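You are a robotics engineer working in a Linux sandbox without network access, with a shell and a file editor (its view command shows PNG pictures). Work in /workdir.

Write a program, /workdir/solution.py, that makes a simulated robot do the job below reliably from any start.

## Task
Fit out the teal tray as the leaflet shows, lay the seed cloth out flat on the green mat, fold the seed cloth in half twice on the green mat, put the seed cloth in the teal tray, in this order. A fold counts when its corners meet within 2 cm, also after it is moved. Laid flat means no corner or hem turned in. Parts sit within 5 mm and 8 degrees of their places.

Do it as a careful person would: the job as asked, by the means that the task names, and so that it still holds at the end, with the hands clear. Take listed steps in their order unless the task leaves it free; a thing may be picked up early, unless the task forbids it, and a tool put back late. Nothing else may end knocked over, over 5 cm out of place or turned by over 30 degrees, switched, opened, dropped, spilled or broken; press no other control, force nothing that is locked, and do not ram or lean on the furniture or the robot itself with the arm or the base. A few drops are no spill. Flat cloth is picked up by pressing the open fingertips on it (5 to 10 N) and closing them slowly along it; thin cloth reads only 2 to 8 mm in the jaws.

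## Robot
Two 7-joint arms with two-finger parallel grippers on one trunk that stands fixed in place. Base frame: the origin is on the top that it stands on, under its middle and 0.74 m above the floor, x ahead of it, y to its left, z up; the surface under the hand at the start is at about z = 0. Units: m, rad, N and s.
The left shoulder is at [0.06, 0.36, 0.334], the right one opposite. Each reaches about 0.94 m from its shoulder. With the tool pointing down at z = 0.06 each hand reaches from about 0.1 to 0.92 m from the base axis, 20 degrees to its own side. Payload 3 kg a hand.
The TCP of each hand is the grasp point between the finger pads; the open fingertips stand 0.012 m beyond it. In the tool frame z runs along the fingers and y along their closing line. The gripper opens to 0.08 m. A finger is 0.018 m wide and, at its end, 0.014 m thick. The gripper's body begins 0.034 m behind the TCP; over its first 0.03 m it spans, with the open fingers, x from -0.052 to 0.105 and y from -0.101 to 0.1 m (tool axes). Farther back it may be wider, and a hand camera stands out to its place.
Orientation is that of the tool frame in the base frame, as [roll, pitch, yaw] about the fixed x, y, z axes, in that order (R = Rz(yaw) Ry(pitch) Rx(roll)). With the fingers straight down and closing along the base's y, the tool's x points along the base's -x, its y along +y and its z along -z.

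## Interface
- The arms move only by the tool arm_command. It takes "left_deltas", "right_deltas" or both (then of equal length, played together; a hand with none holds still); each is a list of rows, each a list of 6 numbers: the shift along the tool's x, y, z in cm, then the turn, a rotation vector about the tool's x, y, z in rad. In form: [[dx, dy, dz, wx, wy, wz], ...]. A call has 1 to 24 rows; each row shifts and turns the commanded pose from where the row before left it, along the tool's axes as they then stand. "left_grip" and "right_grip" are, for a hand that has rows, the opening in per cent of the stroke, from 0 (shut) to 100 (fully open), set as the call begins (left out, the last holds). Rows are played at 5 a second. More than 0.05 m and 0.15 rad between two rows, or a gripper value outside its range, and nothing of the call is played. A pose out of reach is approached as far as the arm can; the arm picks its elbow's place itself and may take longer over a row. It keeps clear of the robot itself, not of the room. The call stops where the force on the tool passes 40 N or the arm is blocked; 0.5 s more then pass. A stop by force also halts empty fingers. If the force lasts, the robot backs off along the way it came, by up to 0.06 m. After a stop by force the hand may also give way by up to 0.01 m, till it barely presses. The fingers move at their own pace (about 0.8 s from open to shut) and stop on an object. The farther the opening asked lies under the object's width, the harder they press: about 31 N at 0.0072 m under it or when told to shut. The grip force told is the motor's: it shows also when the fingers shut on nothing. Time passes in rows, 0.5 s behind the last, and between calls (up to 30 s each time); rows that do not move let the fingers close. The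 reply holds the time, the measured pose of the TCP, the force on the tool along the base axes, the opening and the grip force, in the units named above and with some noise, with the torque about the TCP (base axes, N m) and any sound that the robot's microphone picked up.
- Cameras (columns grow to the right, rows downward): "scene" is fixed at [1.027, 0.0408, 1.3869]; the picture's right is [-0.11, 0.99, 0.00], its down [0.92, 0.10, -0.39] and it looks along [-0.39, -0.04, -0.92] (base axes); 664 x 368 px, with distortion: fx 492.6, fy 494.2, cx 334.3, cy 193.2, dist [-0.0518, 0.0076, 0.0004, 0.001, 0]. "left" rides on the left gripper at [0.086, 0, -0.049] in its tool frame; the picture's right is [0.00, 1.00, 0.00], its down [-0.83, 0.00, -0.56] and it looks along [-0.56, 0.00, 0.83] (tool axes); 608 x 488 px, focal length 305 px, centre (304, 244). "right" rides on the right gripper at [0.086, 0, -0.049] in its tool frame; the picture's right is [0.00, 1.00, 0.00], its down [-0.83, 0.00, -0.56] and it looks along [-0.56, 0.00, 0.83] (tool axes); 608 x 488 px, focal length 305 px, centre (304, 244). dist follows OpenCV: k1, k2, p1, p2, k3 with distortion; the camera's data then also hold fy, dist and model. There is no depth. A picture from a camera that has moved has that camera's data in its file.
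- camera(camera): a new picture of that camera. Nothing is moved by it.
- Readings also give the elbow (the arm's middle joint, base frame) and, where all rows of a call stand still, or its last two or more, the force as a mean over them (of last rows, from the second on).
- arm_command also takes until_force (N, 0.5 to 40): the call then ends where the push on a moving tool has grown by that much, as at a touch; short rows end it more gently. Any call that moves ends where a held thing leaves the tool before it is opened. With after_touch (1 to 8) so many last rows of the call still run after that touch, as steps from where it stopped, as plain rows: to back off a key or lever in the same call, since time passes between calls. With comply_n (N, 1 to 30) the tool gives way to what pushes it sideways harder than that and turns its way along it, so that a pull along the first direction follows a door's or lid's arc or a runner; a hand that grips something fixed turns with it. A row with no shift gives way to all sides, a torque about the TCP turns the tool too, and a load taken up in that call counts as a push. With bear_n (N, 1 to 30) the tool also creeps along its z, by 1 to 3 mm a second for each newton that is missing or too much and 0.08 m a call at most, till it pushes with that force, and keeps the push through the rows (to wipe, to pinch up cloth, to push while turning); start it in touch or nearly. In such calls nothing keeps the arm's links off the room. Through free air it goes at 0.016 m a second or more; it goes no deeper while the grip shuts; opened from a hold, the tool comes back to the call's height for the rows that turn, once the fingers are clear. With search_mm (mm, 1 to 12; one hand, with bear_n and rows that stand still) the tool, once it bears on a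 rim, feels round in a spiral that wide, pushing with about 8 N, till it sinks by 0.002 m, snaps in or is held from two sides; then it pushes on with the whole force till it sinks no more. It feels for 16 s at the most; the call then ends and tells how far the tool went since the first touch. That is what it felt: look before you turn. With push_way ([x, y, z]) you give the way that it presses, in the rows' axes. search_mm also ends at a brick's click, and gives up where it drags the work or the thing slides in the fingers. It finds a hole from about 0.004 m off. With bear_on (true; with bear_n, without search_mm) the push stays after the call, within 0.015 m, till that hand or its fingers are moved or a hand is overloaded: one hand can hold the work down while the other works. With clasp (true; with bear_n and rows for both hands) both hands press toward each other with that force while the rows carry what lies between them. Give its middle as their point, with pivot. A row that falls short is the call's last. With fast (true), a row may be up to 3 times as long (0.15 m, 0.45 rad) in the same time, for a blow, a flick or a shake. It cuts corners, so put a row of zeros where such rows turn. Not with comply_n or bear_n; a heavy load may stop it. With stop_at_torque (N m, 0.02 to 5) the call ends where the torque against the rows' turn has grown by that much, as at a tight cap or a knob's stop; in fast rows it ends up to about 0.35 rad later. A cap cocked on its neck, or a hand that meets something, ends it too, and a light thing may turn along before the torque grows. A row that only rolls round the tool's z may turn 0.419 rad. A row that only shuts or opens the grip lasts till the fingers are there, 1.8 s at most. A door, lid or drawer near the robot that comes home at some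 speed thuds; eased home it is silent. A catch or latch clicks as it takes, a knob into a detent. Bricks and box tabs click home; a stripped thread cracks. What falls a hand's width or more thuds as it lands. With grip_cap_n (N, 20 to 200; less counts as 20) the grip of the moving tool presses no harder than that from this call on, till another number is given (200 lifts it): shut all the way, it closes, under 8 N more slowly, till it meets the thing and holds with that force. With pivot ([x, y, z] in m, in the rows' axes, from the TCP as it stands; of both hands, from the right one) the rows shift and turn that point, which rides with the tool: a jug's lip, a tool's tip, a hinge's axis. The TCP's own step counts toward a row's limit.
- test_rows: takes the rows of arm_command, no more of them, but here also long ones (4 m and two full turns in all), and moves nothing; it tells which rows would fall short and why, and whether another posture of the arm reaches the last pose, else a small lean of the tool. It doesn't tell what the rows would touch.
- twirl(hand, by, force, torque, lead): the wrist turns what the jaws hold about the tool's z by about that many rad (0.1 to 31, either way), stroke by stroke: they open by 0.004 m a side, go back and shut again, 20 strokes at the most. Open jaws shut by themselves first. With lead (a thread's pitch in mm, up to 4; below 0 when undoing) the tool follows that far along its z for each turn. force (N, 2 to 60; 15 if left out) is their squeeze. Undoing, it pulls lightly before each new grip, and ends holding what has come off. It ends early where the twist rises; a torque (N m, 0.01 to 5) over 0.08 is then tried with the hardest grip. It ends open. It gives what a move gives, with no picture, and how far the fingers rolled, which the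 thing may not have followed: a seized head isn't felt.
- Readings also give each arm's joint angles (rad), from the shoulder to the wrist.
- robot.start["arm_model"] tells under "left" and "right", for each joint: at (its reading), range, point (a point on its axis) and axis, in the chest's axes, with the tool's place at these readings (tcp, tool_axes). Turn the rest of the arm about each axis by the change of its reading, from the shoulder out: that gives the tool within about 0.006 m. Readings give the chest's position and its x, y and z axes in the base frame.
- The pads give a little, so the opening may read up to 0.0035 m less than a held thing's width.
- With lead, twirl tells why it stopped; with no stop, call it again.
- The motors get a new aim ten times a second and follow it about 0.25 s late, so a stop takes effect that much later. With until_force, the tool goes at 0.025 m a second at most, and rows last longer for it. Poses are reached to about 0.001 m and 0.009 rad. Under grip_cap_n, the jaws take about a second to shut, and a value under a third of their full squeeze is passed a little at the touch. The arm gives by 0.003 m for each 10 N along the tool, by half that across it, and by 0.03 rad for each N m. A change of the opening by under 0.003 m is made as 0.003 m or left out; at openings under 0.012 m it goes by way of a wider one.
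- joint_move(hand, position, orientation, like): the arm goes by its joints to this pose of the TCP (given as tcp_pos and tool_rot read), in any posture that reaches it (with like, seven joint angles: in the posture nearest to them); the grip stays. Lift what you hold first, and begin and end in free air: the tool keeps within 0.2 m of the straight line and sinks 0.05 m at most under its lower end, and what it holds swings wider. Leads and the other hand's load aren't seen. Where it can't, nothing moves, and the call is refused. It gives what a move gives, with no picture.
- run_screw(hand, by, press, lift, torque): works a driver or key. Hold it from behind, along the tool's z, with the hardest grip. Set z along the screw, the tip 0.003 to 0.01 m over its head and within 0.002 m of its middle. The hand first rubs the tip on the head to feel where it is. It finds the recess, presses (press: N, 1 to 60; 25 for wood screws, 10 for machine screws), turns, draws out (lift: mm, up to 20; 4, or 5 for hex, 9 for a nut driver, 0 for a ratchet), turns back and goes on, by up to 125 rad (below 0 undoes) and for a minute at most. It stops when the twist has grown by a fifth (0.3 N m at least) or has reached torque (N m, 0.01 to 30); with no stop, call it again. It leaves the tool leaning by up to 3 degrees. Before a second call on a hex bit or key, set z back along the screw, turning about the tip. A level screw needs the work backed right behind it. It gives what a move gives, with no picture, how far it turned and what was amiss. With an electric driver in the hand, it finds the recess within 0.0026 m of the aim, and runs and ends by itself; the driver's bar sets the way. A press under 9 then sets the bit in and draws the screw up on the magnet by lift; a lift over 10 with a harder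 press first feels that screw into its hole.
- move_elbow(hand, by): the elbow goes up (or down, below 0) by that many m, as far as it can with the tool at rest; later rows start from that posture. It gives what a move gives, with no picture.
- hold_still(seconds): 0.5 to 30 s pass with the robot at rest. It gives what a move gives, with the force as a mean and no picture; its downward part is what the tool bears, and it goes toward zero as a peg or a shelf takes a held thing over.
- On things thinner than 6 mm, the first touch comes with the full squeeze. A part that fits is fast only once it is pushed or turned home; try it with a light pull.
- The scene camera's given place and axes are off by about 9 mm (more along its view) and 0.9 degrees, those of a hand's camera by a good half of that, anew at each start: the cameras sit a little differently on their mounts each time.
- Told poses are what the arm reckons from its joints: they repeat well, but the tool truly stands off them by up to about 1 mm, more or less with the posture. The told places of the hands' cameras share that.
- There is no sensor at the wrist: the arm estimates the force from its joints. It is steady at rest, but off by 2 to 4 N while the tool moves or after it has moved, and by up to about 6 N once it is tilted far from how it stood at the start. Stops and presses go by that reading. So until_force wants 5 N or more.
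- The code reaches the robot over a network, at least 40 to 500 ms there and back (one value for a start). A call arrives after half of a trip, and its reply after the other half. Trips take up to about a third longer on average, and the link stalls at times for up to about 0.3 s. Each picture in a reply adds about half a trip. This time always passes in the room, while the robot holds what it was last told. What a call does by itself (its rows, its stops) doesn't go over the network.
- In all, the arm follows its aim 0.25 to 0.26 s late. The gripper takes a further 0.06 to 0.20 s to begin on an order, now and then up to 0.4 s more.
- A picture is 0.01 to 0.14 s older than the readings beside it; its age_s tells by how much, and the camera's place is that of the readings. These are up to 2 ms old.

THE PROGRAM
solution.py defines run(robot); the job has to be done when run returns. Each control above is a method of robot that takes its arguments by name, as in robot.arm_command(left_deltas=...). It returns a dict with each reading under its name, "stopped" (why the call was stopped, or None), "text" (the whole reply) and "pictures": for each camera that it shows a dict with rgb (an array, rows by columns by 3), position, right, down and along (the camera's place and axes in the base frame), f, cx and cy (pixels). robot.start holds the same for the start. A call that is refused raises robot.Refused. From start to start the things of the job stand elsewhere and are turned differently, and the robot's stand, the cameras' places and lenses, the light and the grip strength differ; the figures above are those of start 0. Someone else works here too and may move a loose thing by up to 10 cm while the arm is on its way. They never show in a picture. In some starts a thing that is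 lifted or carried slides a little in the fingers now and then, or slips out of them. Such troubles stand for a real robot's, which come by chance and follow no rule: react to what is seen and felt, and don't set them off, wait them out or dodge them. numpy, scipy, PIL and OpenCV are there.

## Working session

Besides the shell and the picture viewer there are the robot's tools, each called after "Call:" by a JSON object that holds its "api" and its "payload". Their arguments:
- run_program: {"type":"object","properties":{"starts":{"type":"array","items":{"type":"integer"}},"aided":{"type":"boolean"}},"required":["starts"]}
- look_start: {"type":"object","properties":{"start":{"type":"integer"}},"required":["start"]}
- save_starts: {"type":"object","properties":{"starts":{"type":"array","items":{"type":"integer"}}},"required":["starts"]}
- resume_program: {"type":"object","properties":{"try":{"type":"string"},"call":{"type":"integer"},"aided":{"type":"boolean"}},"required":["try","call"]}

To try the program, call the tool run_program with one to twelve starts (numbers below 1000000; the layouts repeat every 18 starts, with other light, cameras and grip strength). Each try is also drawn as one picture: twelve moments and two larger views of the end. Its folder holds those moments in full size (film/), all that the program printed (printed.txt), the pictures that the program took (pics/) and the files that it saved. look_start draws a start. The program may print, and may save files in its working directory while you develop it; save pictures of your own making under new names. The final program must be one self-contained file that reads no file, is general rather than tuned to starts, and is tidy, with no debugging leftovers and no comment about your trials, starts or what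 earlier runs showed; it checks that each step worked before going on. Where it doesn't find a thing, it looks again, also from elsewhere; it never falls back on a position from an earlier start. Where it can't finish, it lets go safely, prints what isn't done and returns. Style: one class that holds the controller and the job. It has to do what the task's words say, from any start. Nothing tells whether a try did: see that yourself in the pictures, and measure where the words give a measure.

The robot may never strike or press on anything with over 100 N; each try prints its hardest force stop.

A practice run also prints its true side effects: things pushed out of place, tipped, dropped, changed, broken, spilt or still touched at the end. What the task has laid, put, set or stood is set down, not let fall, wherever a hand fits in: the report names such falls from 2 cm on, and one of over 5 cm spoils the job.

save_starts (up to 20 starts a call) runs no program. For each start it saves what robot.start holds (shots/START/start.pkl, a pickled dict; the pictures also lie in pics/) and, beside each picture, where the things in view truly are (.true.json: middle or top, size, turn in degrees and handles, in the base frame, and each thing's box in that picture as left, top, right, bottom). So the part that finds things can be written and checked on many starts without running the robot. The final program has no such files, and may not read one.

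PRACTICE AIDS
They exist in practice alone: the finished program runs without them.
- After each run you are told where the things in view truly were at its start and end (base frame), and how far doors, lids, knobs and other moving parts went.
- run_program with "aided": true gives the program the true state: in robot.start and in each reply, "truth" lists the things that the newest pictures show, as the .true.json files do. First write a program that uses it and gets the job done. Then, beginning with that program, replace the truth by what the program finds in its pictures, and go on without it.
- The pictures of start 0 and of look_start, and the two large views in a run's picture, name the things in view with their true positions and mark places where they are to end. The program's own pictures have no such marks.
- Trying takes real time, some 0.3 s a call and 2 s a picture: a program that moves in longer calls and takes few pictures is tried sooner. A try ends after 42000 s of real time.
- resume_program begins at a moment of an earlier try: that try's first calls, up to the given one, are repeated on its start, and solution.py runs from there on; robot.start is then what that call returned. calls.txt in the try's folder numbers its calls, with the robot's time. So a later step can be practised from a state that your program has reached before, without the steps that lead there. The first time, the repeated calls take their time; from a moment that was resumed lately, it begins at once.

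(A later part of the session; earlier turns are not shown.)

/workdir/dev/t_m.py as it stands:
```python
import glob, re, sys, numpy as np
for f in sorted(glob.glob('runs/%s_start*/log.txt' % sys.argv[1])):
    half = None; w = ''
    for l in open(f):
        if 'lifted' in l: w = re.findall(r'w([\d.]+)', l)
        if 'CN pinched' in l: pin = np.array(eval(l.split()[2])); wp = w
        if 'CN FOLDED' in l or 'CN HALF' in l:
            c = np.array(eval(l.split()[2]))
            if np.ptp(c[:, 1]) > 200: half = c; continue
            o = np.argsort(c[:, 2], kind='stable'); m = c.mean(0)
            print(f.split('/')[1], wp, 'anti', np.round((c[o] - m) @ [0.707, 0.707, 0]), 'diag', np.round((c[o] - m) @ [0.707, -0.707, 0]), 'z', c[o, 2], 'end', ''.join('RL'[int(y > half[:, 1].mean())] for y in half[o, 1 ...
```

Call:
{"api": "run_program", "payload": {"starts": [18,19,20,21,22,23,24,25,26,27,28,29], "aided": true}}

```text
start 18: the program ran to its end; ended at 1290 s after 615 calls; force stops 0; side effects: none; picture: runs/108_start18/film.png
truly, at the start (base frame, m): teal tray middle [0.513, 0.325, 0.016], turned 94.0 degrees; bamboo lath middle [0.463, -0.451, 0.012], turned 130.0 degrees; bamboo lath middle [0.539, -0.345, 0.022], turned 89.0 degrees; bamboo lath middle [0.54, -0.291, 0.022], turned 89.0 degrees; bamboo lath middle [0.484, -0.207, 0.01], turned -92.0 degrees; white seed label middle [0.371, -0.285, 0.049], turned 89.0 degrees; seed cloth middle [0.461, -0.041, 0.025], its own corners [[0.562, -0.03, 0.008], [0.491, -0.025, 0.001], [0.372, -0.034, 0.001], [0.482, -0.079, 0.03]], 14% lying open; green mat top [0.51, 0.005, 0.0], turned 90.0 degrees; teal tray top [0.519, 0.325, 0.016], turned 94.0 degrees; parts board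 middle [0.51, -0.318, 0.014], turned 89.0 degrees
truly, at the end (base frame, m): teal tray middle [0.512, 0.325, 0.016], turned 94.0 degrees; bamboo lath middle [0.517, 0.351, 0.01], turned 94.0 degrees; bamboo lath middle [0.523, 0.247, 0.01], turned 94.0 degrees; bamboo lath middle [0.514, 0.402, 0.01], turned 94.0 degrees; bamboo lath middle [0.52, 0.298, 0.01], turned -86.0 degrees; white seed label middle [0.396, 0.318, 0.053], turned 94.0 degrees; seed cloth middle [0.517, 0.324, 0.021], its own corners [[0.589, 0.247, 0.022], [0.593, 0.251, 0.024], [0.594, 0.251, 0.025], [0.576, 0.241, 0.017]], 26% lying open; green mat top [0.51, 0.005, 0.0], turned 90.0 degrees; teal tray top [0.519, 0.325, 0.016], turned 94.0 degrees; parts board middle [0.51, -0.318, 0.014], turned 89.0 degrees; leaflet middle [0.202, 0.034, 0.133], turned 77.0 degrees

start 19: the program ran to its end; ended at 1703 s after 1049 calls; force stops 0; side effects: none; picture: runs/108_start19/film.png
truly, at the start (base frame, m): teal tray middle [0.537, 0.33, 0.016], turned 84.0 degrees; bamboo lath middle [0.475, -0.436, 0.006], turned -90.0 degrees; bamboo lath middle [0.56, -0.337, 0.022], turned 90.0 degrees; bamboo lath middle [0.56, -0.283, 0.022], turned 90.0 degrees; bamboo lath middle [0.457, -0.2, 0.01], turned 90.0 degrees; white seed label middle [0.391, -0.28, 0.049], turned 90.0 degrees; seed cloth middle [0.449, -0.056, 0.022], its own corners [[0.538, -0.081, 0.011], [0.474, -0.035, 0.001], [0.375, -0.03, 0.001], [0.477, -0.103, 0.001]], 15% lying open; green mat top [0.51, 0.005, 0.0], turned 90.0 degrees; teal tray top [0.544, 0.33, 0.016], turned 84.0 degrees; parts board middle [0.53, -0.31, 0.014], turned 90.0 degrees; leaflet middle [0.187, -0.035, 0.133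], turned 99.0 degrees
truly, at the end (base frame, m): teal tray middle [0.537, 0.331, 0.016], turned 85.0 degrees; bamboo lath middle [0.535, 0.253, 0.01], turned -96.0 degrees; bamboo lath middle [0.545, 0.356, 0.01], turned 84.0 degrees; bamboo lath middle [0.55, 0.408, 0.01], turned 85.0 degrees; bamboo lath middle [0.54, 0.305, 0.01], turned 84.0 degrees; white seed label middle [0.422, 0.341, 0.053], turned 84.0 degrees; seed cloth middle [0.603, 0.006, 0.005], its own corners [[0.703, -0.035, 0.011], [0.671, -0.078, 0.002], [0.663, -0.087, 0.011], [0.694, -0.042, 0.002]], 29% lying open; green mat top [0.51, 0.005, 0.0], turned 90.0 degrees; teal tray top [0.544, 0.33, 0.016], turned 85.0 degrees; parts board middle [0.53, -0.31, 0.014], turned 90.0 degrees; leaflet middle [0.187, -0.035, 0.133], turned 99.0 degrees
Stopped, because a fold did not come out square. Not done: fold the cloth twice; put the cloth in the tray.

start 20: the program ran to its end; ended at 1040 s after 636 calls; force stops 0; side effects: none; picture: runs/108_start20/film.png
truly, at the start (base frame, m): teal tray middle [0.536, 0.38, 0.016], turned 88.0 degrees; bamboo lath middle [0.459, -0.391, 0.006], turned -82.0 degrees; bamboo lath middle [0.56, -0.287, 0.022], turned 90.0 degrees; bamboo lath middle [0.56, -0.233, 0.022], turned 90.0 degrees; bamboo lath middle [0.537, -0.169, 0.022], turned -90.0 degrees; white seed label middle [0.391, -0.23, 0.049], turned 90.0 degrees; seed cloth middle [0.506, 0.066, 0.024], its own corners [[0.611, 0.073, 0.005], [0.519, 0.092, 0.001], [0.425, 0.088, 0.001], [0.503, 0.024, 0.001]], 16% lying open; teal tray top [0.542, 0.38, 0.016], turned 88.0 degrees; parts board middle [0.53, -0.26, 0.014], turned 90.0 degrees
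truly, at the end (base frame, m): teal tray middle [0.535, 0.38, 0.016], turned 89.0 degrees; bamboo lath middle [0.539, 0.302, 0.01], turned -92.0 degrees; bamboo lath middle [0.54, 0.354, 0.01], turned 88.0 degrees; bamboo lath middle [0.544, 0.458, 0.01], turned 89.0 degrees; bamboo lath middle [0.542, 0.406, 0.01], turned 88.0 degrees; white seed label middle [0.42, 0.382, 0.053], turned 89.0 degrees; seed cloth middle [0.527, 0.056, 0.006], its own corners [[0.414, -0.136, 0.001], [0.601, 0.029, 0.021], [0.609, 0.247, 0.001], [0.672, 0.033, 0.001]], 59% lying open; green mat top [0.51, 0.055, 0.0], turned 90.0 degrees; teal tray top [0.542, 0.38, 0.016], turned 89.0 degrees; parts board middle [0.53, -0.26, 0.014], turned 90.0 degrees; leaflet middle [0.208, 0.024, 0.133], turned 82.0 degrees
Stopped, because the cloth would not lie flat. Not done: lay the cloth flat; fold the cloth twice; put the cloth in the tray.

start 21: the program ran to its end; ended at 1284 s after 631 calls; force stops 0; side effects: none; picture: runs/108_start21/film.png
truly, at the start (base frame, m): teal tray middle [0.552, 0.326, 0.016], turned 78.0 degrees; bamboo lath middle [0.406, -0.376, 0.018], turned 65.0 degrees; bamboo lath middle [0.549, -0.34, 0.022], turned 79.0 degrees; bamboo lath middle [0.559, -0.287, 0.022], turned 79.0 degrees; bamboo lath middle [0.586, -0.208, 0.015], turned -88.0 degrees; white seed label middle [0.393, -0.252, 0.049], turned 79.0 degrees; seed cloth middle [0.453, -0.013, 0.026], its own corners [[0.55, 0.013, 0.021], [0.487, 0.009, 0.001], [0.355, -0.012, 0.001], [0.481, -0.047, 0.016]], 15% lying open; green mat top [0.51, 0.005, 0.0], turned 90.0 degrees; teal tray top [0.559, 0.324, 0.016], turned 78.0 degrees; parts board middle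 [0.524, -0.308, 0.014], turned 79.0 degrees; leaflet middle [0.197, 0.028, 0.133], turned 91.0 degrees
truly, at the end (base frame, m): teal tray middle [0.552, 0.325, 0.016], turned 78.0 degrees; bamboo lath middle [0.552, 0.299, 0.01], turned 77.0 degrees; bamboo lath middle [0.541, 0.248, 0.01], turned 77.0 degrees; bamboo lath middle [0.563, 0.35, 0.01], turned 78.0 degrees; bamboo lath middle [0.574, 0.4, 0.01], turned -103.0 degrees; white seed label middle [0.44, 0.35, 0.053], turned 78.0 degrees; seed cloth middle [0.554, 0.325, 0.022], its own corners [[0.61, 0.233, 0.022], [0.601, 0.237, 0.024], [0.595, 0.221, 0.017], [0.612, 0.243, 0.022]], 25% lying open; green mat top [0.51, 0.005, 0.0], turned 90.0 degrees; teal tray top [0.559, 0.324, 0.016], turned 78.0 degrees; parts board middle [0.524, -0.308, 0.014], turned 79.0 degrees; leaflet middle [0.197, 0.028, 0.133], turned 91.0 degrees

start 22: the program ran to its end; ended at 1248 s after 735 calls; force stops 0; side effects: none; picture: runs/108_start22/film.png
truly, at the start (base frame, m): teal tray middle [0.522, 0.372, 0.016], turned 94.0 degrees; bamboo lath middle [0.356, -0.233, 0.006], turned 4.0 degrees; bamboo lath middle [0.56, -0.287, 0.022], turned 90.0 degrees; bamboo lath middle [0.56, -0.233, 0.022], turned 90.0 degrees; bamboo lath middle [0.577, -0.146, 0.012], turned 175.0 degrees; white seed label middle [0.391, -0.23, 0.049], turned 90.0 degrees; seed cloth middle [0.447, 0.104, 0.026], its own corners [[0.55, 0.122, 0.013], [0.466, 0.117, 0.001], [0.357, 0.12, 0.001], [0.464, 0.063, 0.04]], 15% lying open; green mat top [0.51, 0.055, 0.0], turned 90.0 degrees; teal tray top [0.528, 0.372, 0.016], turned 94.0 degrees; parts board middle [0.53, -0.26, 0.014], turned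 90.0 degrees
truly, at the end (base frame, m): teal tray middle [0.521, 0.374, 0.016], turned 94.0 degrees; bamboo lath middle [0.533, 0.297, 0.01], turned 94.0 degrees; bamboo lath middle [0.529, 0.349, 0.01], turned -87.0 degrees; bamboo lath middle [0.523, 0.452, 0.01], turned 93.0 degrees; bamboo lath middle [0.527, 0.401, 0.01], turned 94.0 degrees; white seed label middle [0.408, 0.366, 0.053], turned 94.0 degrees; seed cloth middle [0.527, 0.37, 0.023], its own corners [[0.601, 0.291, 0.02], [0.59, 0.292, 0.023], [0.595, 0.289, 0.018], [0.6, 0.292, 0.019]], 25% lying open; green mat top [0.51, 0.055, 0.0], turned 90.0 degrees; teal tray top [0.528, 0.374, 0.016], turned 94.0 degrees; parts board middle [0.53, -0.26, 0.014], turned 90.0 degrees

start 23: the program ran to its end; ended at 1639 s after 782 calls; force stops 0; side effects: none; picture: runs/108_start23/film.png
truly, at the start (base frame, m): teal tray middle [0.509, 0.225, 0.016], turned 83.0 degrees; bamboo lath middle [0.424, -0.535, 0.011], turned 61.0 degrees; bamboo lath middle [0.519, -0.441, 0.022], turned 84.0 degrees; bamboo lath middle [0.525, -0.387, 0.022], turned 84.0 degrees; bamboo lath middle [0.422, -0.312, 0.019], turned -98.0 degrees; white seed label middle [0.357, -0.366, 0.049], turned 84.0 degrees; seed cloth middle [0.474, -0.092, 0.021], its own corners [[0.575, -0.084, 0.012], [0.502, -0.07, 0.001], [0.387, -0.08, 0.001], [0.489, -0.13, 0.001]], 17% lying open; green mat top [0.51, -0.095, 0.0], turned 90.0 degrees; teal tray top [0.515, 0.224, 0.016], turned 83.0 degrees; parts board middle [0.492, -0.411, 0.014], turned 84.0 degrees
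truly, at the end (base frame, m): teal tray middle [0.509, 0.227, 0.016], turned 83.0 degrees; bamboo lath middle [0.512, 0.201, 0.01], turned -97.0 degrees; bamboo lath middle [0.505, 0.15, 0.01], turned -97.0 degrees; bamboo lath middle [0.518, 0.253, 0.01], turned -97.0 degrees; bamboo lath middle [0.525, 0.305, 0.01], turned 83.0 degrees; white seed label middle [0.395, 0.244, 0.053], turned 83.0 degrees; seed cloth middle [0.509, 0.226, 0.021], its own corners [[0.558, 0.135, 0.031], [0.564, 0.137, 0.026], [0.567, 0.134, 0.023], [0.558, 0.134, 0.023]], 25% lying open; green mat top [0.51, -0.095, 0.0], turned 90.0 degrees; teal tray top [0.515, 0.226, 0.016], turned 83.0 degrees; parts board middle [0.492, -0.411, 0.014], turned 84.0 degrees; leaflet middle [0.183, -0.076, 0.133], turned 94.0 degrees

start 24: the program ran to its end; ended at 1348 s after 776 calls; force stops 0; side effects: none; picture: runs/108_start24/film.png
truly, at the start (base frame, m): teal tray middle [0.542, 0.334, 0.016], turned 89.0 degrees; bamboo lath middle [0.52, -0.45, 0.011], turned 40.0 degrees; bamboo lath middle [0.563, -0.325, 0.022], turned 94.0 degrees; bamboo lath middle [0.559, -0.271, 0.022], turned 94.0 degrees; bamboo lath middle [0.582, -0.175, 0.011], turned 85.0 degrees; white seed label middle [0.391, -0.279, 0.049], turned 94.0 degrees; seed cloth middle [0.52, 0.046, 0.025], its own corners [[0.619, 0.007, 0.027], [0.556, 0.053, 0.001], [0.426, 0.064, 0.001], [0.55, 0.011, 0.037]], 15% lying open; green mat top [0.51, 0.005, 0.0], turned 90.0 degrees; teal tray top [0.549, 0.334, 0.016], turned 89.0 degrees; parts board middle [0.531, -0.3, 0.014], turned 94.0 degrees; leaflet middle [0.166, -0.018, 0.133], turned 88.0 degrees
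truly, at the end (base frame, m): teal tray middle [0.541, 0.336, 0.016], turned 89.0 degrees; bamboo lath middle [0.545, 0.258, 0.01], turned -91.0 degrees; bamboo lath middle [0.547, 0.362, 0.01], turned -91.0 degrees; bamboo lath middle [0.548, 0.415, 0.01], turned -91.0 degrees; bamboo lath middle [0.547, 0.31, 0.01], turned 89.0 degrees; white seed label middle [0.426, 0.337, 0.053], turned 89.0 degrees; seed cloth middle [0.553, 0.334, 0.021], its own corners [[0.63, 0.26, 0.017], [0.623, 0.257, 0.017], [0.627, 0.261, 0.027], [0.631, 0.261, 0.019]], 25% lying open; green mat top [0.51, 0.005, 0.0], turned 90.0 degrees; teal tray top [0.548, 0.336, 0.016], turned 89.0 degrees; parts board middle [0.531, -0.3, 0.014], turned 94.0 degrees

start 25: the program ran to its end; ended at 1045 s after 637 calls; force stops 0; side effects: none; picture: runs/108_start25/film.png
truly, at the start (base frame, m): teal tray middle [0.508, 0.233, 0.016], turned 88.0 degrees; bamboo lath middle [0.456, -0.515, 0.018], turned 108.0 degrees; bamboo lath middle [0.548, -0.435, 0.022], turned 89.0 degrees; bamboo lath middle [0.549, -0.381, 0.022], turned 89.0 degrees; bamboo lath middle [0.512, -0.314, 0.022], turned 94.0 degrees; white seed label middle [0.381, -0.374, 0.049], turned 89.0 degrees; seed cloth middle [0.515, -0.073, 0.024], its own corners [[0.618, -0.055, 0.026], [0.548, -0.05, 0.001], [0.447, -0.044, 0.001], [0.551, -0.106, 0.001]], 15% lying open; green mat top [0.51, -0.095, 0.0], turned 90.0 degrees; teal tray top [0.515, 0.232, 0.016], turned 88.0 degrees; parts board middle [0.519, -0.408, 0.014], turned 89.0 degrees
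truly, at the end (base frame, m): teal tray middle [0.508, 0.234, 0.016], turned 88.0 degrees; bamboo lath middle [0.514, 0.208, 0.01], turned -92.0 degrees; bamboo lath middle [0.512, 0.156, 0.01], turned 88.0 degrees; bamboo lath middle [0.515, 0.261, 0.01], turned 88.0 degrees; bamboo lath middle [0.518, 0.312, 0.01], turned 88.0 degrees; white seed label middle [0.393, 0.238, 0.053], turned 88.0 degrees; seed cloth middle [0.506, 0.228, 0.021], its own corners [[0.564, 0.137, 0.021], [0.555, 0.134, 0.017], [0.559, 0.14, 0.025], [0.565, 0.139, 0.023]], 26% lying open; green mat top [0.51, -0.095, 0.0], turned 90.0 degrees; teal tray top [0.515, 0.234, 0.016], turned 88.0 degrees; parts board middle [0.517, -0.404, 0.014], turned 88.0 degrees; leaflet middle [0.195, -0.077, 0.133], turned 90.0 degrees

start 26: the program ran to its end; ended at 455 s after 258 calls; force stops 0; side effects: none; picture: runs/108_start26/film.png
truly, at the start (base frame, m): teal tray middle [0.53, 0.331, 0.016], turned 84.0 degrees; bamboo lath middle [0.58, -0.466, 0.016], turned 148.0 degrees; bamboo lath middle [0.547, -0.345, 0.022], turned 94.0 degrees; bamboo lath middle [0.543, -0.291, 0.022], turned 94.0 degrees; bamboo lath middle [0.599, -0.211, 0.016], turned 101.0 degrees; white seed label middle [0.374, -0.3, 0.049], turned 94.0 degrees; seed cloth middle [0.433, 0.049, 0.026], its own corners [[0.541, 0.042, 0.011], [0.457, 0.052, 0.002], [0.346, 0.091, 0.001], [0.447, 0.005, 0.024]], 15% lying open; green mat top [0.51, 0.005, 0.0], turned 90.0 degrees; teal tray top [0.537, 0.33, 0.016], turned 84.0 degrees; parts board middle [0.515, -0.32, 0.014], turned 94.0 degrees; leaflet middle [0.196, -0.021, 0.133], turned 81.0 degrees
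truly, at the end (base frame, m): teal tray middle [0.53, 0.331, 0.016], turned 84.0 degrees; bamboo lath middle [0.533, 0.305, 0.01], turned -96.0 degrees; bamboo lath middle [0.526, 0.252, 0.01], turned 84.0 degrees; bamboo lath middle [0.544, 0.408, 0.01], turned -96.0 degrees; bamboo lath middle [0.538, 0.356, 0.01], turned -95.0 degrees; white seed label middle [0.314, -0.331, 0.001], turned 153.0 degrees; seed cloth middle [0.433, 0.049, 0.026], its own corners [[0.541, 0.042, 0.011], [0.457, 0.052, 0.002], [0.346, 0.091, 0.001], [0.447, 0.005, 0.024]], 15% lying open; green mat top [0.51, 0.005, 0.0], turned 90.0 degrees; teal tray top [0.537, 0.33, 0.016], turned 84.0 degrees; parts board middle [0.515, -0.32, 0.014], turned 94.0 degrees; leaflet middle [0.196, -0.021, 0.133], turned 81.0 degrees
Stopped, because what was held slipped from the fingers. Not done: fit out the tray; lay the cloth flat; fold the cloth twice; put the cloth in the tray.

start 27: the program ran to its end; ended at 1549 s after 827 calls; force stops 0; side effects: none; picture: runs/108_start27/film.png
truly, at the start (base frame, m): teal tray middle [0.514, 0.329, 0.016], turned 95.0 degrees; bamboo lath middle [0.581, -0.47, 0.011], turned -138.0 degrees; bamboo lath middle [0.539, -0.342, 0.022], turned 90.0 degrees; bamboo lath middle [0.539, -0.288, 0.022], turned 90.0 degrees; bamboo lath middle [0.509, -0.213, 0.016], turned 76.0 degrees; seed cloth middle [0.452, -0.017, 0.021], its own corners [[0.558, -0.043, 0.018], [0.473, -0.025, 0.001], [0.359, -0.014, 0.001], [0.484, -0.042, 0.034]], 17% lying open; green mat top [0.51, 0.005, 0.0], turned 90.0 degrees; teal tray top [0.521, 0.33, 0.016], turned 95.0 degrees; parts board middle [0.509, -0.315, 0.014], turned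 90.0 degrees
truly, at the end (base frame, m): teal tray middle [0.514, 0.332, 0.016], turned 95.0 degrees; bamboo lath middle [0.526, 0.256, 0.01], turned -85.0 degrees; bamboo lath middle [0.522, 0.307, 0.01], turned 95.0 degrees; bamboo lath middle [0.517, 0.359, 0.01], turned 95.0 degrees; bamboo lath middle [0.513, 0.411, 0.01], turned 95.0 degrees; white seed label middle [0.399, 0.321, 0.053], turned 95.0 degrees; seed cloth middle [0.519, 0.327, 0.023], its own corners [[0.585, 0.245, 0.021], [0.597, 0.26, 0.02], [0.598, 0.255, 0.022], [0.587, 0.255, 0.032]], 25% lying open; green mat top [0.51, 0.005, 0.0], turned 90.0 degrees; teal tray top [0.52, 0.332, 0.016], turned 95.0 degrees; parts board middle [0.509, -0.315, 0.014], turned 90.0 degrees

start 28: the program ran to its end; ended at 1656 s after 951 calls; force stops 0; side effects: none; picture: runs/108_start28/film.png
truly, at the start (base frame, m): teal tray middle [0.533, 0.38, 0.016], turned 90.0 degrees; bamboo lath middle [0.497, -0.38, 0.006], turned -90.0 degrees; bamboo lath middle [0.56, -0.287, 0.022], turned 90.0 degrees; bamboo lath middle [0.56, -0.233, 0.022], turned 90.0 degrees; bamboo lath middle [0.326, -0.303, 0.006], turned -13.0 degrees; white seed label middle [0.391, -0.23, 0.049], turned 90.0 degrees; seed cloth middle [0.478, 0.079, 0.027], its own corners [[0.579, 0.058, 0.011], [0.503, 0.089, 0.001], [0.398, 0.093, 0.001], [0.481, 0.034, 0.029]], 14% lying open; green mat top [0.51, 0.055, 0.0], turned 90.0 degrees; teal tray top [0.54, 0.38, 0.016], turned 90.0 degrees; parts board middle [0.53, -0.26, 0.014], turned 90.0 degrees; leaflet middle [0.183, 0.067, 0.133], turned 87.0 degrees
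truly, at the end (base frame, m): teal tray middle [0.533, 0.389, 0.016], turned 90.0 degrees; bamboo lath middle [0.539, 0.311, 0.01], turned -90.0 degrees; bamboo lath middle [0.54, 0.416, 0.01], turned 90.0 degrees; bamboo lath middle [0.54, 0.467, 0.01], turned 89.0 degrees; bamboo lath middle [0.539, 0.364, 0.01], turned 90.0 degrees; white seed label middle [0.418, 0.389, 0.053], turned 89.0 degrees; seed cloth middle [0.525, 0.378, 0.021], its own corners [[0.569, 0.286, 0.033], [0.575, 0.282, 0.024], [0.574, 0.284, 0.021], [0.568, 0.284, 0.015]], 25% lying open; green mat top [0.51, 0.055, 0.0], turned 90.0 degrees; teal tray top [0.54, 0.389, 0.016], turned 90.0 degrees; parts board middle [0.53, -0.26, 0.014], turned 90.0 degrees
Stopped, because the cloth does not lie within the tray. Not done: put the cloth in the tray.

start 29: the program ran to its end; ended at 1301 s after 640 calls; force stops 1, the hardest at 47 N; side effects: none; picture: runs/108_start29/film.png
truly, at the start (base frame, m): teal tray middle [0.529, 0.371, 0.016], turned 83.0 degrees; bamboo lath middle [0.586, -0.407, 0.006], turned -100.0 degrees; bamboo lath middle [0.56, -0.287, 0.022], turned 90.0 degrees; bamboo lath middle [0.56, -0.233, 0.022], turned 90.0 degrees; bamboo lath middle [0.56, -0.179, 0.022], turned 90.0 degrees; white seed label middle [0.391, -0.23, 0.049], turned 90.0 degrees; seed cloth middle [0.515, 0.068, 0.025], its own corners [[0.613, 0.069, 0.009], [0.547, 0.085, 0.001], [0.436, 0.126, 0.001], [0.526, 0.015, 0.001]], 16% lying open; teal tray top [0.536, 0.371, 0.016], turned 83.0 degrees; parts board middle [0.53, -0.26, 0.014], turned 90.0 degrees
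truly, at the end (base frame, m): teal tray middle [0.529, 0.375, 0.016], turned 83.0 degrees; bamboo lath middle [0.526, 0.298, 0.01], turned -97.0 degrees; bamboo lath middle [0.532, 0.349, 0.01], turned 83.0 degrees; bamboo lath middle [0.538, 0.401, 0.01], turned 83.0 degrees; bamboo lath middle [0.544, 0.452, 0.01], turned 83.0 degrees; white seed label middle [0.414, 0.389, 0.053], turned 83.0 degrees; seed cloth middle [0.535, 0.371, 0.022], its own corners [[0.597, 0.288, 0.032], [0.589, 0.292, 0.037], [0.589, 0.278, 0.017], [0.589, 0.282, 0.019]], 25% lying open; green mat top [0.51, 0.055, 0.0], turned 90.0 degrees; teal tray top [0.535, 0.374, 0.016], turned 83.0 degrees; parts board middle [0.53, -0.26, 0.014], turned 90.0 degrees
```

```bash
cd /workdir; cat dev/st.py | head -40; python dev/st.py 108 2>&1 | cut -c1-260; python dev/t_m.py 108 | cut -c1-220
```

```text
import sys,glob,re,json,numpy as np
n=sys.argv[1]
for d in sorted(glob.glob('runs/%s_*'%n),key=lambda s:int(s.split('start')[1])):
    out=[]
    for l in open(d+'/log.txt'):
        m=re.match(r'   CN (\w+) (\S+) pairs (\d+) (\d+) all (\d+)',l)
        if m:
            t=m[1]; a=int(m[5])
            if t in('FOLDED','END','MISSED'): out.append('%s %s'%(t[0], m[3]+'/'+m[4] if a>100 else '%s/%s/[%d]'%(m[3],m[4],a)))
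        elif l.startswith('   skew'): out.append('| skew'+l[7:].rstrip())
        elif l.startswith('show') and 'area' in l and not re.search('FLAT|fold|take|end|BAD',l): out.append(('s' if 'sweep' in l else '')+re.search(r'area \d?(\S+)',l)[1][1:])
        elif re.search('TROUBLE|FORCE|AGAIN|NOT THERE',l): out.append(l.strip()[:60])
        elif ' slip ' in l: out.append('SLIP')
        elif ' SHORT ' in l: out.append('short')
    print(d.split('_')[1][5:]+':',*out)
18: 12 31 32 63 | skew -8.3 F 6/8 F 7/10/[14] E 5/9/[16] 41 short short SLIP 32 58 s96 | skew 10.0 F 5/6 F 4/7/[23] E 1/6/[22]
19: 12 27 45 50 81 | skew 4.2 F 2/12 F 3/6/[16] E 3/6/[16] 32 41 42 36 36 44 s96 s97 s97 s97 97 | skew -8.2 F 7/15 M 6/15 M 6/17 M 10/29 F 82/107 TROUBLE a fold did not come out square 41 62 87 | skew -3.3 F 7/11 F 15/15/[66] TROUBLE a fold did not come out sq
20: short TROUBLE what was held slipped from the fingers 14 27 27 28 44 63 32 37 37 39 77 79 s87 s96 s96 s96 s96 95 s99 s99 s98 s98 99
21: 12 42 46 | skew -2.9 F 3/4 F 2/7/[14] E 3/5/[12] 34 53 33 51 78 | skew -5.5 F 9/15 F 5/8/[12] E 10/10/[28]
22: short TROUBLE what was held slipped from the fingers 12 38 38 | skew -7.6 F 9/9 F 4/8/[16] E 4/9/[17] 47 60 s82 s84 s89 s88 s88 s88 88 s96 s96 s96 s97 97 | skew -6.9 F 2/9 F 3/5/[10] E 2/6/[11]
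23: short TROUBLE what was held slipped from the fingers short TROUBLE what was held slipped from the fingers short 15 34 63 s98 | skew -3.6 F 6/9 F 2/12/[17] E 2/13/[16] 37 33 33 44 65 s90 s91 s92 | skew 7.0 F 2/5 F 2/10/[11] E 5/7/[12]
24: TROUBLE a lath could not be taken short TROUBLE the lath is no longer where it was seen 12 36 36 38 56 84 | skew 2.5 F 4/4 F 3/4/[10] E 2/8/[12] 49 43 36 s93 s93 s93 s93 s94 95 | skew 3.9 F 5/6 F 2/9/[13] E 2/8/[11]
25: 11 19 24 67 | skew -5.1 F 5/7 F 4/5/[9] E 5/7/[16] 47 s91 s91 s90 s90 90 s97 | skew 3.0 F 5/7 F 2/5/[11] E 3/6/[13]
26: short TROUBLE what was held slipped from the fingers short
27: 15 39 38 s83 s87 s97 s98 s98 98 s01 | skew -0.6 F 3/3 F 2/5/[9] E 3/5/[18] 40 48 46 35 33 SLIP 34 40 58 SLIP 40 83 | skew 6.2 F 4/13 F 3/12/[16] E 5/15/[19]
28: 12 27 28 s91 s90 s91 s93 s94 s94 95 s00 | skew 1.2 F 3/21 F 3/6/[11] E 3/5/[10] 42 44 s95 s96 s97 | skew -7.8 F 4/7 TROUBLE the cloth lies out of reach for the second fold 25 37 76 34 | skew 5.3 F 6/9 F 5/9/[17] E 4/8/[18] TROUBLE the cloth does not lie wi
29: 13 32 34 FORCE {'rest': 1, 'opening': 0.0} time: 514.7 | left_tcp_pos short short 79 s01 | skew -4.3 F 3/6 F 3/4/[11] E 2/6/[12] 38 40 s89 s89 s92 s93 s94 s94 93 | skew -1.2 F 4/6 F 2/8/[21] E 4/10/[24]
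108_start18 ['3.8', '6.1'] anti [-5.  5.  3. -2.] diag [-0.  0.  4. -4.] z [ 1  1  6 12] end RRLL drawn in [33 31 46 49]
108_start18 ['3.5', '6.4'] anti [-12.   0.   7.   5.] diag [-8.  2.  1.  4.] z [ 1  6  8 10] end RRLL drawn in [46 45 38 39]
108_start19 ['3.4', '5.4'] anti [-2.  0.  1.  1.] diag [-3.  4.  1. -1.] z [ 1  3  4 17] end RRLL drawn in [34 31 35 35]
108_start19 ['3.6', '3.8'] anti [-21.  21.  32. -33.] diag [ 4. -5. -4.  5.] z [ 2  2 11 11] end LRRL drawn in [35 11 12 35]
108_start21 ['3.3', '4.8'] anti [-6.  4. -3.  6.] diag [-5.  2.  2.  2.] z [1 2 3 3] end RRLL drawn in [47 40 33 33]
108_start21 ['3.6', '4.2'] anti [-5.  1.  7. -2.] diag [-2.  5. -1. -2.] z [1 3 3 5] end RLRL drawn in [51 54 48 52]
108_start22 ['5.4', '3.9'] anti [-6.  7.  3. -5.] diag [-1.  4.  4. -7.] z [1 5 5 7] end RLRL drawn in [32 40 30 48]
108_start22 ['6.9', '4.2'] anti [-3.  4.  3. -4.] diag [-4.  1.  4. -2.] z [3 4 5 7] end RRLL drawn in [32 31 32 32]
108_start23 ['4.1', '4.7'] anti [-4.  5.  5. -7.] diag [-0.  4.  4. -7.] z [ 1  8 10 12] end RRLL drawn in [37 32 43 46]
108_start23 ['4.0', '4.6'] anti [ 4. -5.  4. -3.] diag [ 2. -4.  1.  2.] z [ 5  5  7 14] end RRLL drawn in [39 44 32 33]
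108_start24 ['3.5', '5.3'] anti [-5.  2.  3.  0.] diag [-2.  0.  2. -0.] z [1 3 5 6] end RRLL drawn in [48 46 50 51]
108_start24 ['3.2', '4.6'] anti [ 3. -5.  3. -2.] diag [ 1. -4.  1.  1.] z [ 1  1  3 13] end RRLL drawn in [33 33 32 32]
108_start25 ['5.6', '4.0'] anti [-3.  3.  2. -2.] diag [-3. -0.  3. -0.] z [1 3 5 7] end RRLL drawn in [32 32 35 36]
108_start25 ['3.0', '5.6'] anti [-4.  1.  3. -1.] diag [-5.  2.  2.  2.] z [1 5 6 9] end RRLL drawn in [39 35 36 36]
108_start27 ['4.1', '5.2'] anti [-3.  3.  3. -2.] diag [-3.  1.  2.  0.] z [4 6 8 9] end RRLL drawn in [31 31 34 34]
108_start27 ['4.1', '5.6'] anti [-4.  5.  4. -5.] diag [-4.  2.  4. -2.] z [ 1  6  8 17] end RRLL drawn in [30 30 40 40]
108_start28 ['3.6', '4.0'] anti [-4.  2.  3. -2.] diag [-6.  3.  1.  3.] z [1 3 5 7] end RRLL drawn in [32 32 33 34]
108_start28 ['6.8', '4.0'] anti [-4.  3.  3. -2.] diag [-4.  0.  3.  1.] z [ 1  6 10 17] end RRLL drawn in [30 32 28 28]
108_start29 ['3.4', '6.5'] anti [-4.  0.  3.  1.] diag [-3.  2.  2. -1.] z [1 7 8 9] end RRLL drawn in [31 31 34 34]
108_start29 ['3.4', '4.6'] anti [-6. -4.  7.  3.] diag [-1. -0.  2. -1.] z [ 1  1 14 20] end RRLL drawn in [31 31 37 38]
```

```bash
cd /workdir && for s in 18 19 20 21 22 23 24 25 27 28 29; do echo == $s; grep -E "CN END|CN FOLDED|CN MISSED|TROUBLE|ROUND|UNFOLD|in tray|skew" runs/108_start$s/printed.txt | cut -c1-150; done
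```

```text
== 18
== 19
== 20
== 21
== 22
== 23
== 24
== 25
== 27
== 28
== 29
```

```bash
cd /workdir && cat dev/dbg.py; ls runs/108_start28 | tr '\n' ' '; cat dev/mont.py
```

```text
import pickle, time
_T0 = time.time()
_N = [0]
def LOG(tag, job, hands=HANDS):
    s = job.state
    print('%6.1f %-9s' % (s['time'], tag), *['%s %s F%s w%.1f g%.0f |' % (h[0], np.round(np.array(s[h + '_tcp_pos']) * 1000).astype(int), np.round(job.force(h)).astype(int), job.width(h) * 1000, s[h + '_grasp_force']) for h in hands], (s['stopped'] or '')[:110], 'rt%d' % (time.time() - _T0), file=open('log.txt', 'a'))
PASSES = 14; FRESH_STARTS = 2
def NOTE(*a, **k):
    print(*a, file=open('log.txt', 'a'), **k)
_move = SproutingTrayJob.move
def move(self, paths, **k):
    goal = {h: np.atleast_2d(p)[-1].copy() for h, p in paths.items()}
    r = _move(self, paths, **k)
    for h in paths:
        if self.state[h + '_elbow'][0] < -0.035: NOTE('ELBOW', h, self.state[h + '_elbow'], np.round(goal[h], 2))
    if r and 'limit' in r: NOTE('FORCE', k, self.state['text'][:900].replace('\n', ' | '))
    for h in paths:
        off = np.linalg.norm((self.measured(h) - goal[h])[:3])
        if (r or off > 0.008) and 'until_force' not in k and 'bear_n' not in k:
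            NOTE('%6.1f SHORT' % self.state['time'], h, np.round(goal[h], 3), 'off %.0f' % (off * 1000), np.round(self.state[h + '_joint angles'], 2), self.state[h + '_elbow'], (r or '')[:150], '||', ' '.join(l for l in self.state['text'].split('\n') if not l.startswith(('left_','right_','time','chest')))[:400])
    return r
SproutingTrayJob.move = move
_unw = SproutingTrayJob.unwind
def unwind(self):
    e = {h: np.array(self.state[h + '_joint angles']) for h in HANDS}
    _unw(self)
    for h in HANDS:
        if abs(e[h][2]) > 0.55: NOTE('   unwind', h, np.round(e[h], 2), np.round(self.state[h + '_joint angles'], 2), np.round(1000 * (self.measured(h) - self.aim[h])))
SproutingTrayJob.unwind = unwind
_look = SproutingTrayJob.look
def look(self, hand):
    cam = self.robot.camera
    class R:
        def camera(_, camera):
            r = cam(camera=camera); self._truth = r.get('truth'); return r
    robot, self.robot = self.robot, R()
    try: v = _look(self, hand)
    finally: self.robot = robot
    self._views = getattr(self, '_views', [])[-3:] + [v]
    return v
SproutingTrayJob.look = look
def TRUE(job, name='seed cloth'):
    return [t for t in (getattr(job, '_truth', None) or []) if t['name'] == name]
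def SHOW(job, edge, poses={}, text='', dy=0):
    _N[0] += 1
    lo = job.mat[:2] - [0.23, 0.25 - dy]
    grid = table_grid(lo, job.mat[:2] + [0.23, 0.25 + dy], 0.001)
    a, b = [sample(v.rgb, project(v, at(grid, 0.002))) for v in job._views[-2:]]
    im = np.clip(np.where(grid[..., 1:] > job.mat[1], a, b), 0, 255).astype(np.uint8)
    px = lambda p: (int(round((p[1] - lo[1]) * 1000)), int(round((p[0] - lo[0]) * 1000)))
    if edge is not None:
        for p in edge[::2]: cv2.circle(im, px(p), 0, (0, 0, 255), -1)
        for t in cloth_tips(edge):
            cv2.putText(im, '%d %.1f' % (t.angle, t.corner), px(t.point), 0, 0.4, (0, 0, 160), 1)
        text += ' area %.2f' % (area_of(edge) / CLOTH ** 2)
        sh = shape_of(edge); NOTE('   shape', np.round(sh.lengths * 1000), np.round(sh.angles), np.round([1000 * d for d, _ in sh.dents]))
    for h, p in poses.items():
        d = tool_axes(p)[:2, 1] * 0.022
        cv2.line(im, px(p[:2] - d), px(p[:2] + d), (255, 0, 0) if h == 'left' else (255, 0, 255), 2)
        cv2.line(im, px(p[:2]), px(p[:2] + tool_axes(p)[:2, 0] * 0.05), (255, 0, 0) if h == 'left' else (255, 0, 255), 1)
    tr = TRUE(job)
    for t in tr:
        for k, c in enumerate(t['own_corners']): cv2.circle(im, px(c), 4, (255, 120, 0), 2)
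        text += ' open %.2f' % t['lies_open']
        c = np.array(t['own_corners'])
        NOTE('   corners', np.round(c * 1000).astype(int).tolist(), 'sides', np.round(np.linalg.norm(c - np.roll(c, 1, 0), axis=1) * 1000), t['lies_open'], t['top_z'])
    cv2.putText(im, '%d %s' % (_N[0], text), (3, 452), 0, 0.7, (255, 255, 0), 2)
    cv2.imwrite('show_%02d.png' % _N[0], im[..., ::-1])
    pickle.dump(dict(edge=edge, truth=tr, mat=job.mat, leaflet=job.leaflet, gains=job.gains, mounts=job.mounts, tray=job.tray, board=job.board, laths=job.laths, label=job.label, poses=poses, aim=job.aim), open('show_%02d.pkl' % _N[0], 'wb'))
    NOTE('show', _N[0], text)
def RESUME(robot):
    import base64
    d = pickle.loads(base64.b64decode(_STATE))
    job = SproutingTrayJob.__new__(SproutingTrayJob)
    st = robot.hold_still(seconds=0.5)
    job.__init__(SimpleNamespace(start=st)); job.robot = robot
    for k in ('mat', 'leaflet', 'gains', 'mounts', 'tray', 'aim', 'board', 'laths', 'label'):
        if k in d: setattr(job, k, d[k])
    job.aim = {h: job.measured(h) for h in HANDS}
    job._truth = d['truth']
    if job.tray is not None and len(job.tray) == 3: job.tray = pose(job.tray, 0.0155, job.tray[2])
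    return job
_S = [0]
def SNAP(job, tag, cams=HANDS):
    _S[0] += 1
    ims = []
    for c in cams:
        r = job.robot.camera(camera=c)
        if r.get('truth'): job._truth = r['truth']
        im = np.array(r['pictures'][c]['rgb'])
        im = im[130:450, 104:504] if c != 'scene' else cv2.resize(im, (577, 320))
        ims.append(im)
    im = np.ascontiguousarray(np.hstack(ims)[..., ::-1])
    cv2.putText(im, '%d %s' % (_S[0], tag), (3, 310), 0, 0.6, (0, 0, 255), 2)
    cv2.imwrite('snap_%02d.png' % _S[0], im)
    for t in TRUE(job): NOTE('   snap', _S[0], tag, np.round(np.array(t['own_corners']) * 1000).astype(int).tolist(), t['lies_open'], t['top_z'])
def CORNERS(job):
    return np.array(TRUE(job)[0]['own_corners'])[:, :2]
def TRUE_TRAY(job):
    for st in (job._truth or []), (job.robot.start.get('truth') or []):
        for t in st:
            if t['name'] == 'teal tray' and 'centre' in t:
                yaw = np.radians(t['yaw'] - 90); job.tray = pose(np.array(t['centre'][:2]) + 0.007 * way(yaw), 0.0155, yaw); return
def TRAYERR(job):
    tt = [t for t in TRUE(job, 'teal tray') if 'top' in t]
    NOTE('   tray', np.round(job.tray[:2] * 1000, 1), '%.1f' % np.degrees(job.tray[3]), *[(t['top'], t['yaw']) for t in tt])
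def PARTS(job):
    NOTE('%6.1f round' % job.state['time'], 'board', None if job.board is None else np.round(job.board[:4], 3), 'rt%d' % (time.time() - _T0))
    if job.tray is not None: TRAYERR(job)
    for l in job.laths: NOTE('     lath', np.round(l[:3] * 1000), np.round(np.degrees(l[3:])), None if job.tray is None else slot_of(l, job.tray))
def CN(job, tag, ahead=0.0, look=True):
    if look: job.look('left')
    for t in TRUE(job):
        c = np.array(t['own_corners']); d = np.linalg.norm(c[:, None] - c, axis=-1)[np.triu_indices(4, 1)]
        NOTE('   CN', tag, str(np.round(c * 1000).astype(int).tolist()).replace(' ', ''), 'pairs %.0f %.0f all %.0f' % (*np.sort(d)[:2] * 1000, d.max() * 1000), t['top_z'])
_C = [0]
def CORNERVIEW(job, hand, edge, z):
    _C[0] += 1
    c = four_corners(edge); corner = c[np.argmax(c @ way(-np.pi / 4))]
    t = hem_of(c, 0.0).facing; P = corner + 0.028 * way(t + 0.75 * np.pi)
    job.move({OTHER[hand]: job.rest_pose(OTHER[hand])})
    views = []
    for p in (pose(P, z + 0.07, t + (np.pi if hand == 'right' else -np.pi)), camera_pose(P, z + 0.14, t + (np.pi if hand == 'right' else -np.pi), -0.59), pose(P, z + 0.07, min(t, 0.1 if hand == 'left' else 1) + np.pi / 2)):
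        job.move({hand: [pose(job.aim[hand], 0.2, *job.aim[hand][3:]), pose(p, 0.2, *p[3:]), p]}, rest=1)
        views.append(job.look(hand))
    job.move({hand: pose(job.aim[hand], 0.2, 0.0)})
    for v in views: v.rgb = v.rgb.astype(np.float16)
    pickle.dump(dict(views=[vars(v) for v in views], edge=edge, z=z, truth=TRUE(job), corner=corner, t=t), open('corner_%02d.pkl' % _C[0], 'wb'))
    cv2.imwrite('corner_%02d.png' % _C[0], np.clip(np.hstack([v.rgb[100:420, 124:484] for v in views]), 0, 255).astype(np.uint8)[..., ::-1])
def FULL(job, tag, c):
    _S[0] += 1
    r = job.robot.camera(camera=c); job._truth = r.get('truth') or job._truth
    im = np.ascontiguousarray(np.array(r['pictures'][c]['rgb'])[::-1, ::-1, ::-1])
    cv2.putText(im, '%d %s' % (_S[0], tag), (3, 470), 0, 0.8, (0, 0, 255), 2)
    cv2.imwrite('snap_%02d.png' % _S[0], im); CN(job, tag, 0, False)

def HEMV(job, tag, c='right'):
    _S[0] += 1
    r = job.robot.camera(camera=c); job._truth = r.get('truth') or job._truth
    im = cv2.resize(np.ascontiguousarray(np.array(r['pictures'][c]['rgb'])[::-1, ::-1, ::-1][30:335, 114:494]), (608, 488))
    cv2.putText(im, '%d %s w%.1f' % (_S[0], tag, 1000 * job.width(c)), (3, 470), 0, 1.0, (0, 0, 255), 2)
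    cv2.imwrite('snap_%02d.png' % _S[0], im); CN(job, tag, 0, False)
calls.txt film film.png log.txt pics printed.txt show_01.pkl show_01.png show_02.pkl show_02.png show_03.pkl show_03.png show_04.pkl show_04.png show_05.pkl show_05.png show_06.pkl show_06.png show_07.pkl show_07.png show_08.pkl show_08.png show_09.pkl show_09.png show_10.pkl show_10.png show_11.pkl show_11.png show_12.pkl show_12.png show_13.pkl show_13.png show_14.pkl show_14.png show_15.pkl show_15.png show_16.pkl show_16.png show_17.pkl show_17.png show_18.pkl show_18.png show_19.pkl show_19.png show_20.pkl show_20.png show_21.pkl show_21.png show_22.pkl show_22.png show_23.pkl show_23.png show_24.pkl show_24.png show_25.pkl show_25.png show_26.pkl show_26.png show_27.pkl show_27.png show_28.pkl show_28.png show_29.pkl show_29.png show_30.pkl show_30.png show_31.pkl show_31.png show_32.pkl show_32.png show_33.pkl show_33.png snap_01.png snap_02.png snap_03.png snap_04.png snap_05.png snap_06.png solution.py import sys,cv2,numpy as np
out=sys.argv[1]; cols=int(sys.argv[2]); sc=float(sys.argv[3])
ims=[]
for f in sys.argv[4:]:
    i=cv2.imread(f)
    i=cv2.resize(i,None,fx=sc,fy=sc,interpolation=cv2.INTER_CUBIC if sc>1 else cv2.INTER_AREA)
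    cv2.putText(i,'/'.join(f.split('/')[-3:]).replace('/pics','').replace('.png',''),(3,14),0,0.5,(0,0,255),1)
    ims.append(i)
H=max(i.shape[0] for i in ims);W=max(i.shape[1] for i in ims)
rows=(len(ims)+cols-1)//cols
M=np.zeros((rows*H,cols*W,3),np.uint8)
for k,i in enumerate(ims): M[k//cols*H:k//cols*H+i.shape[0],k%cols*W:k%cols*W+i.shape[1]]=i
cv2.imwrite(out,M)
```

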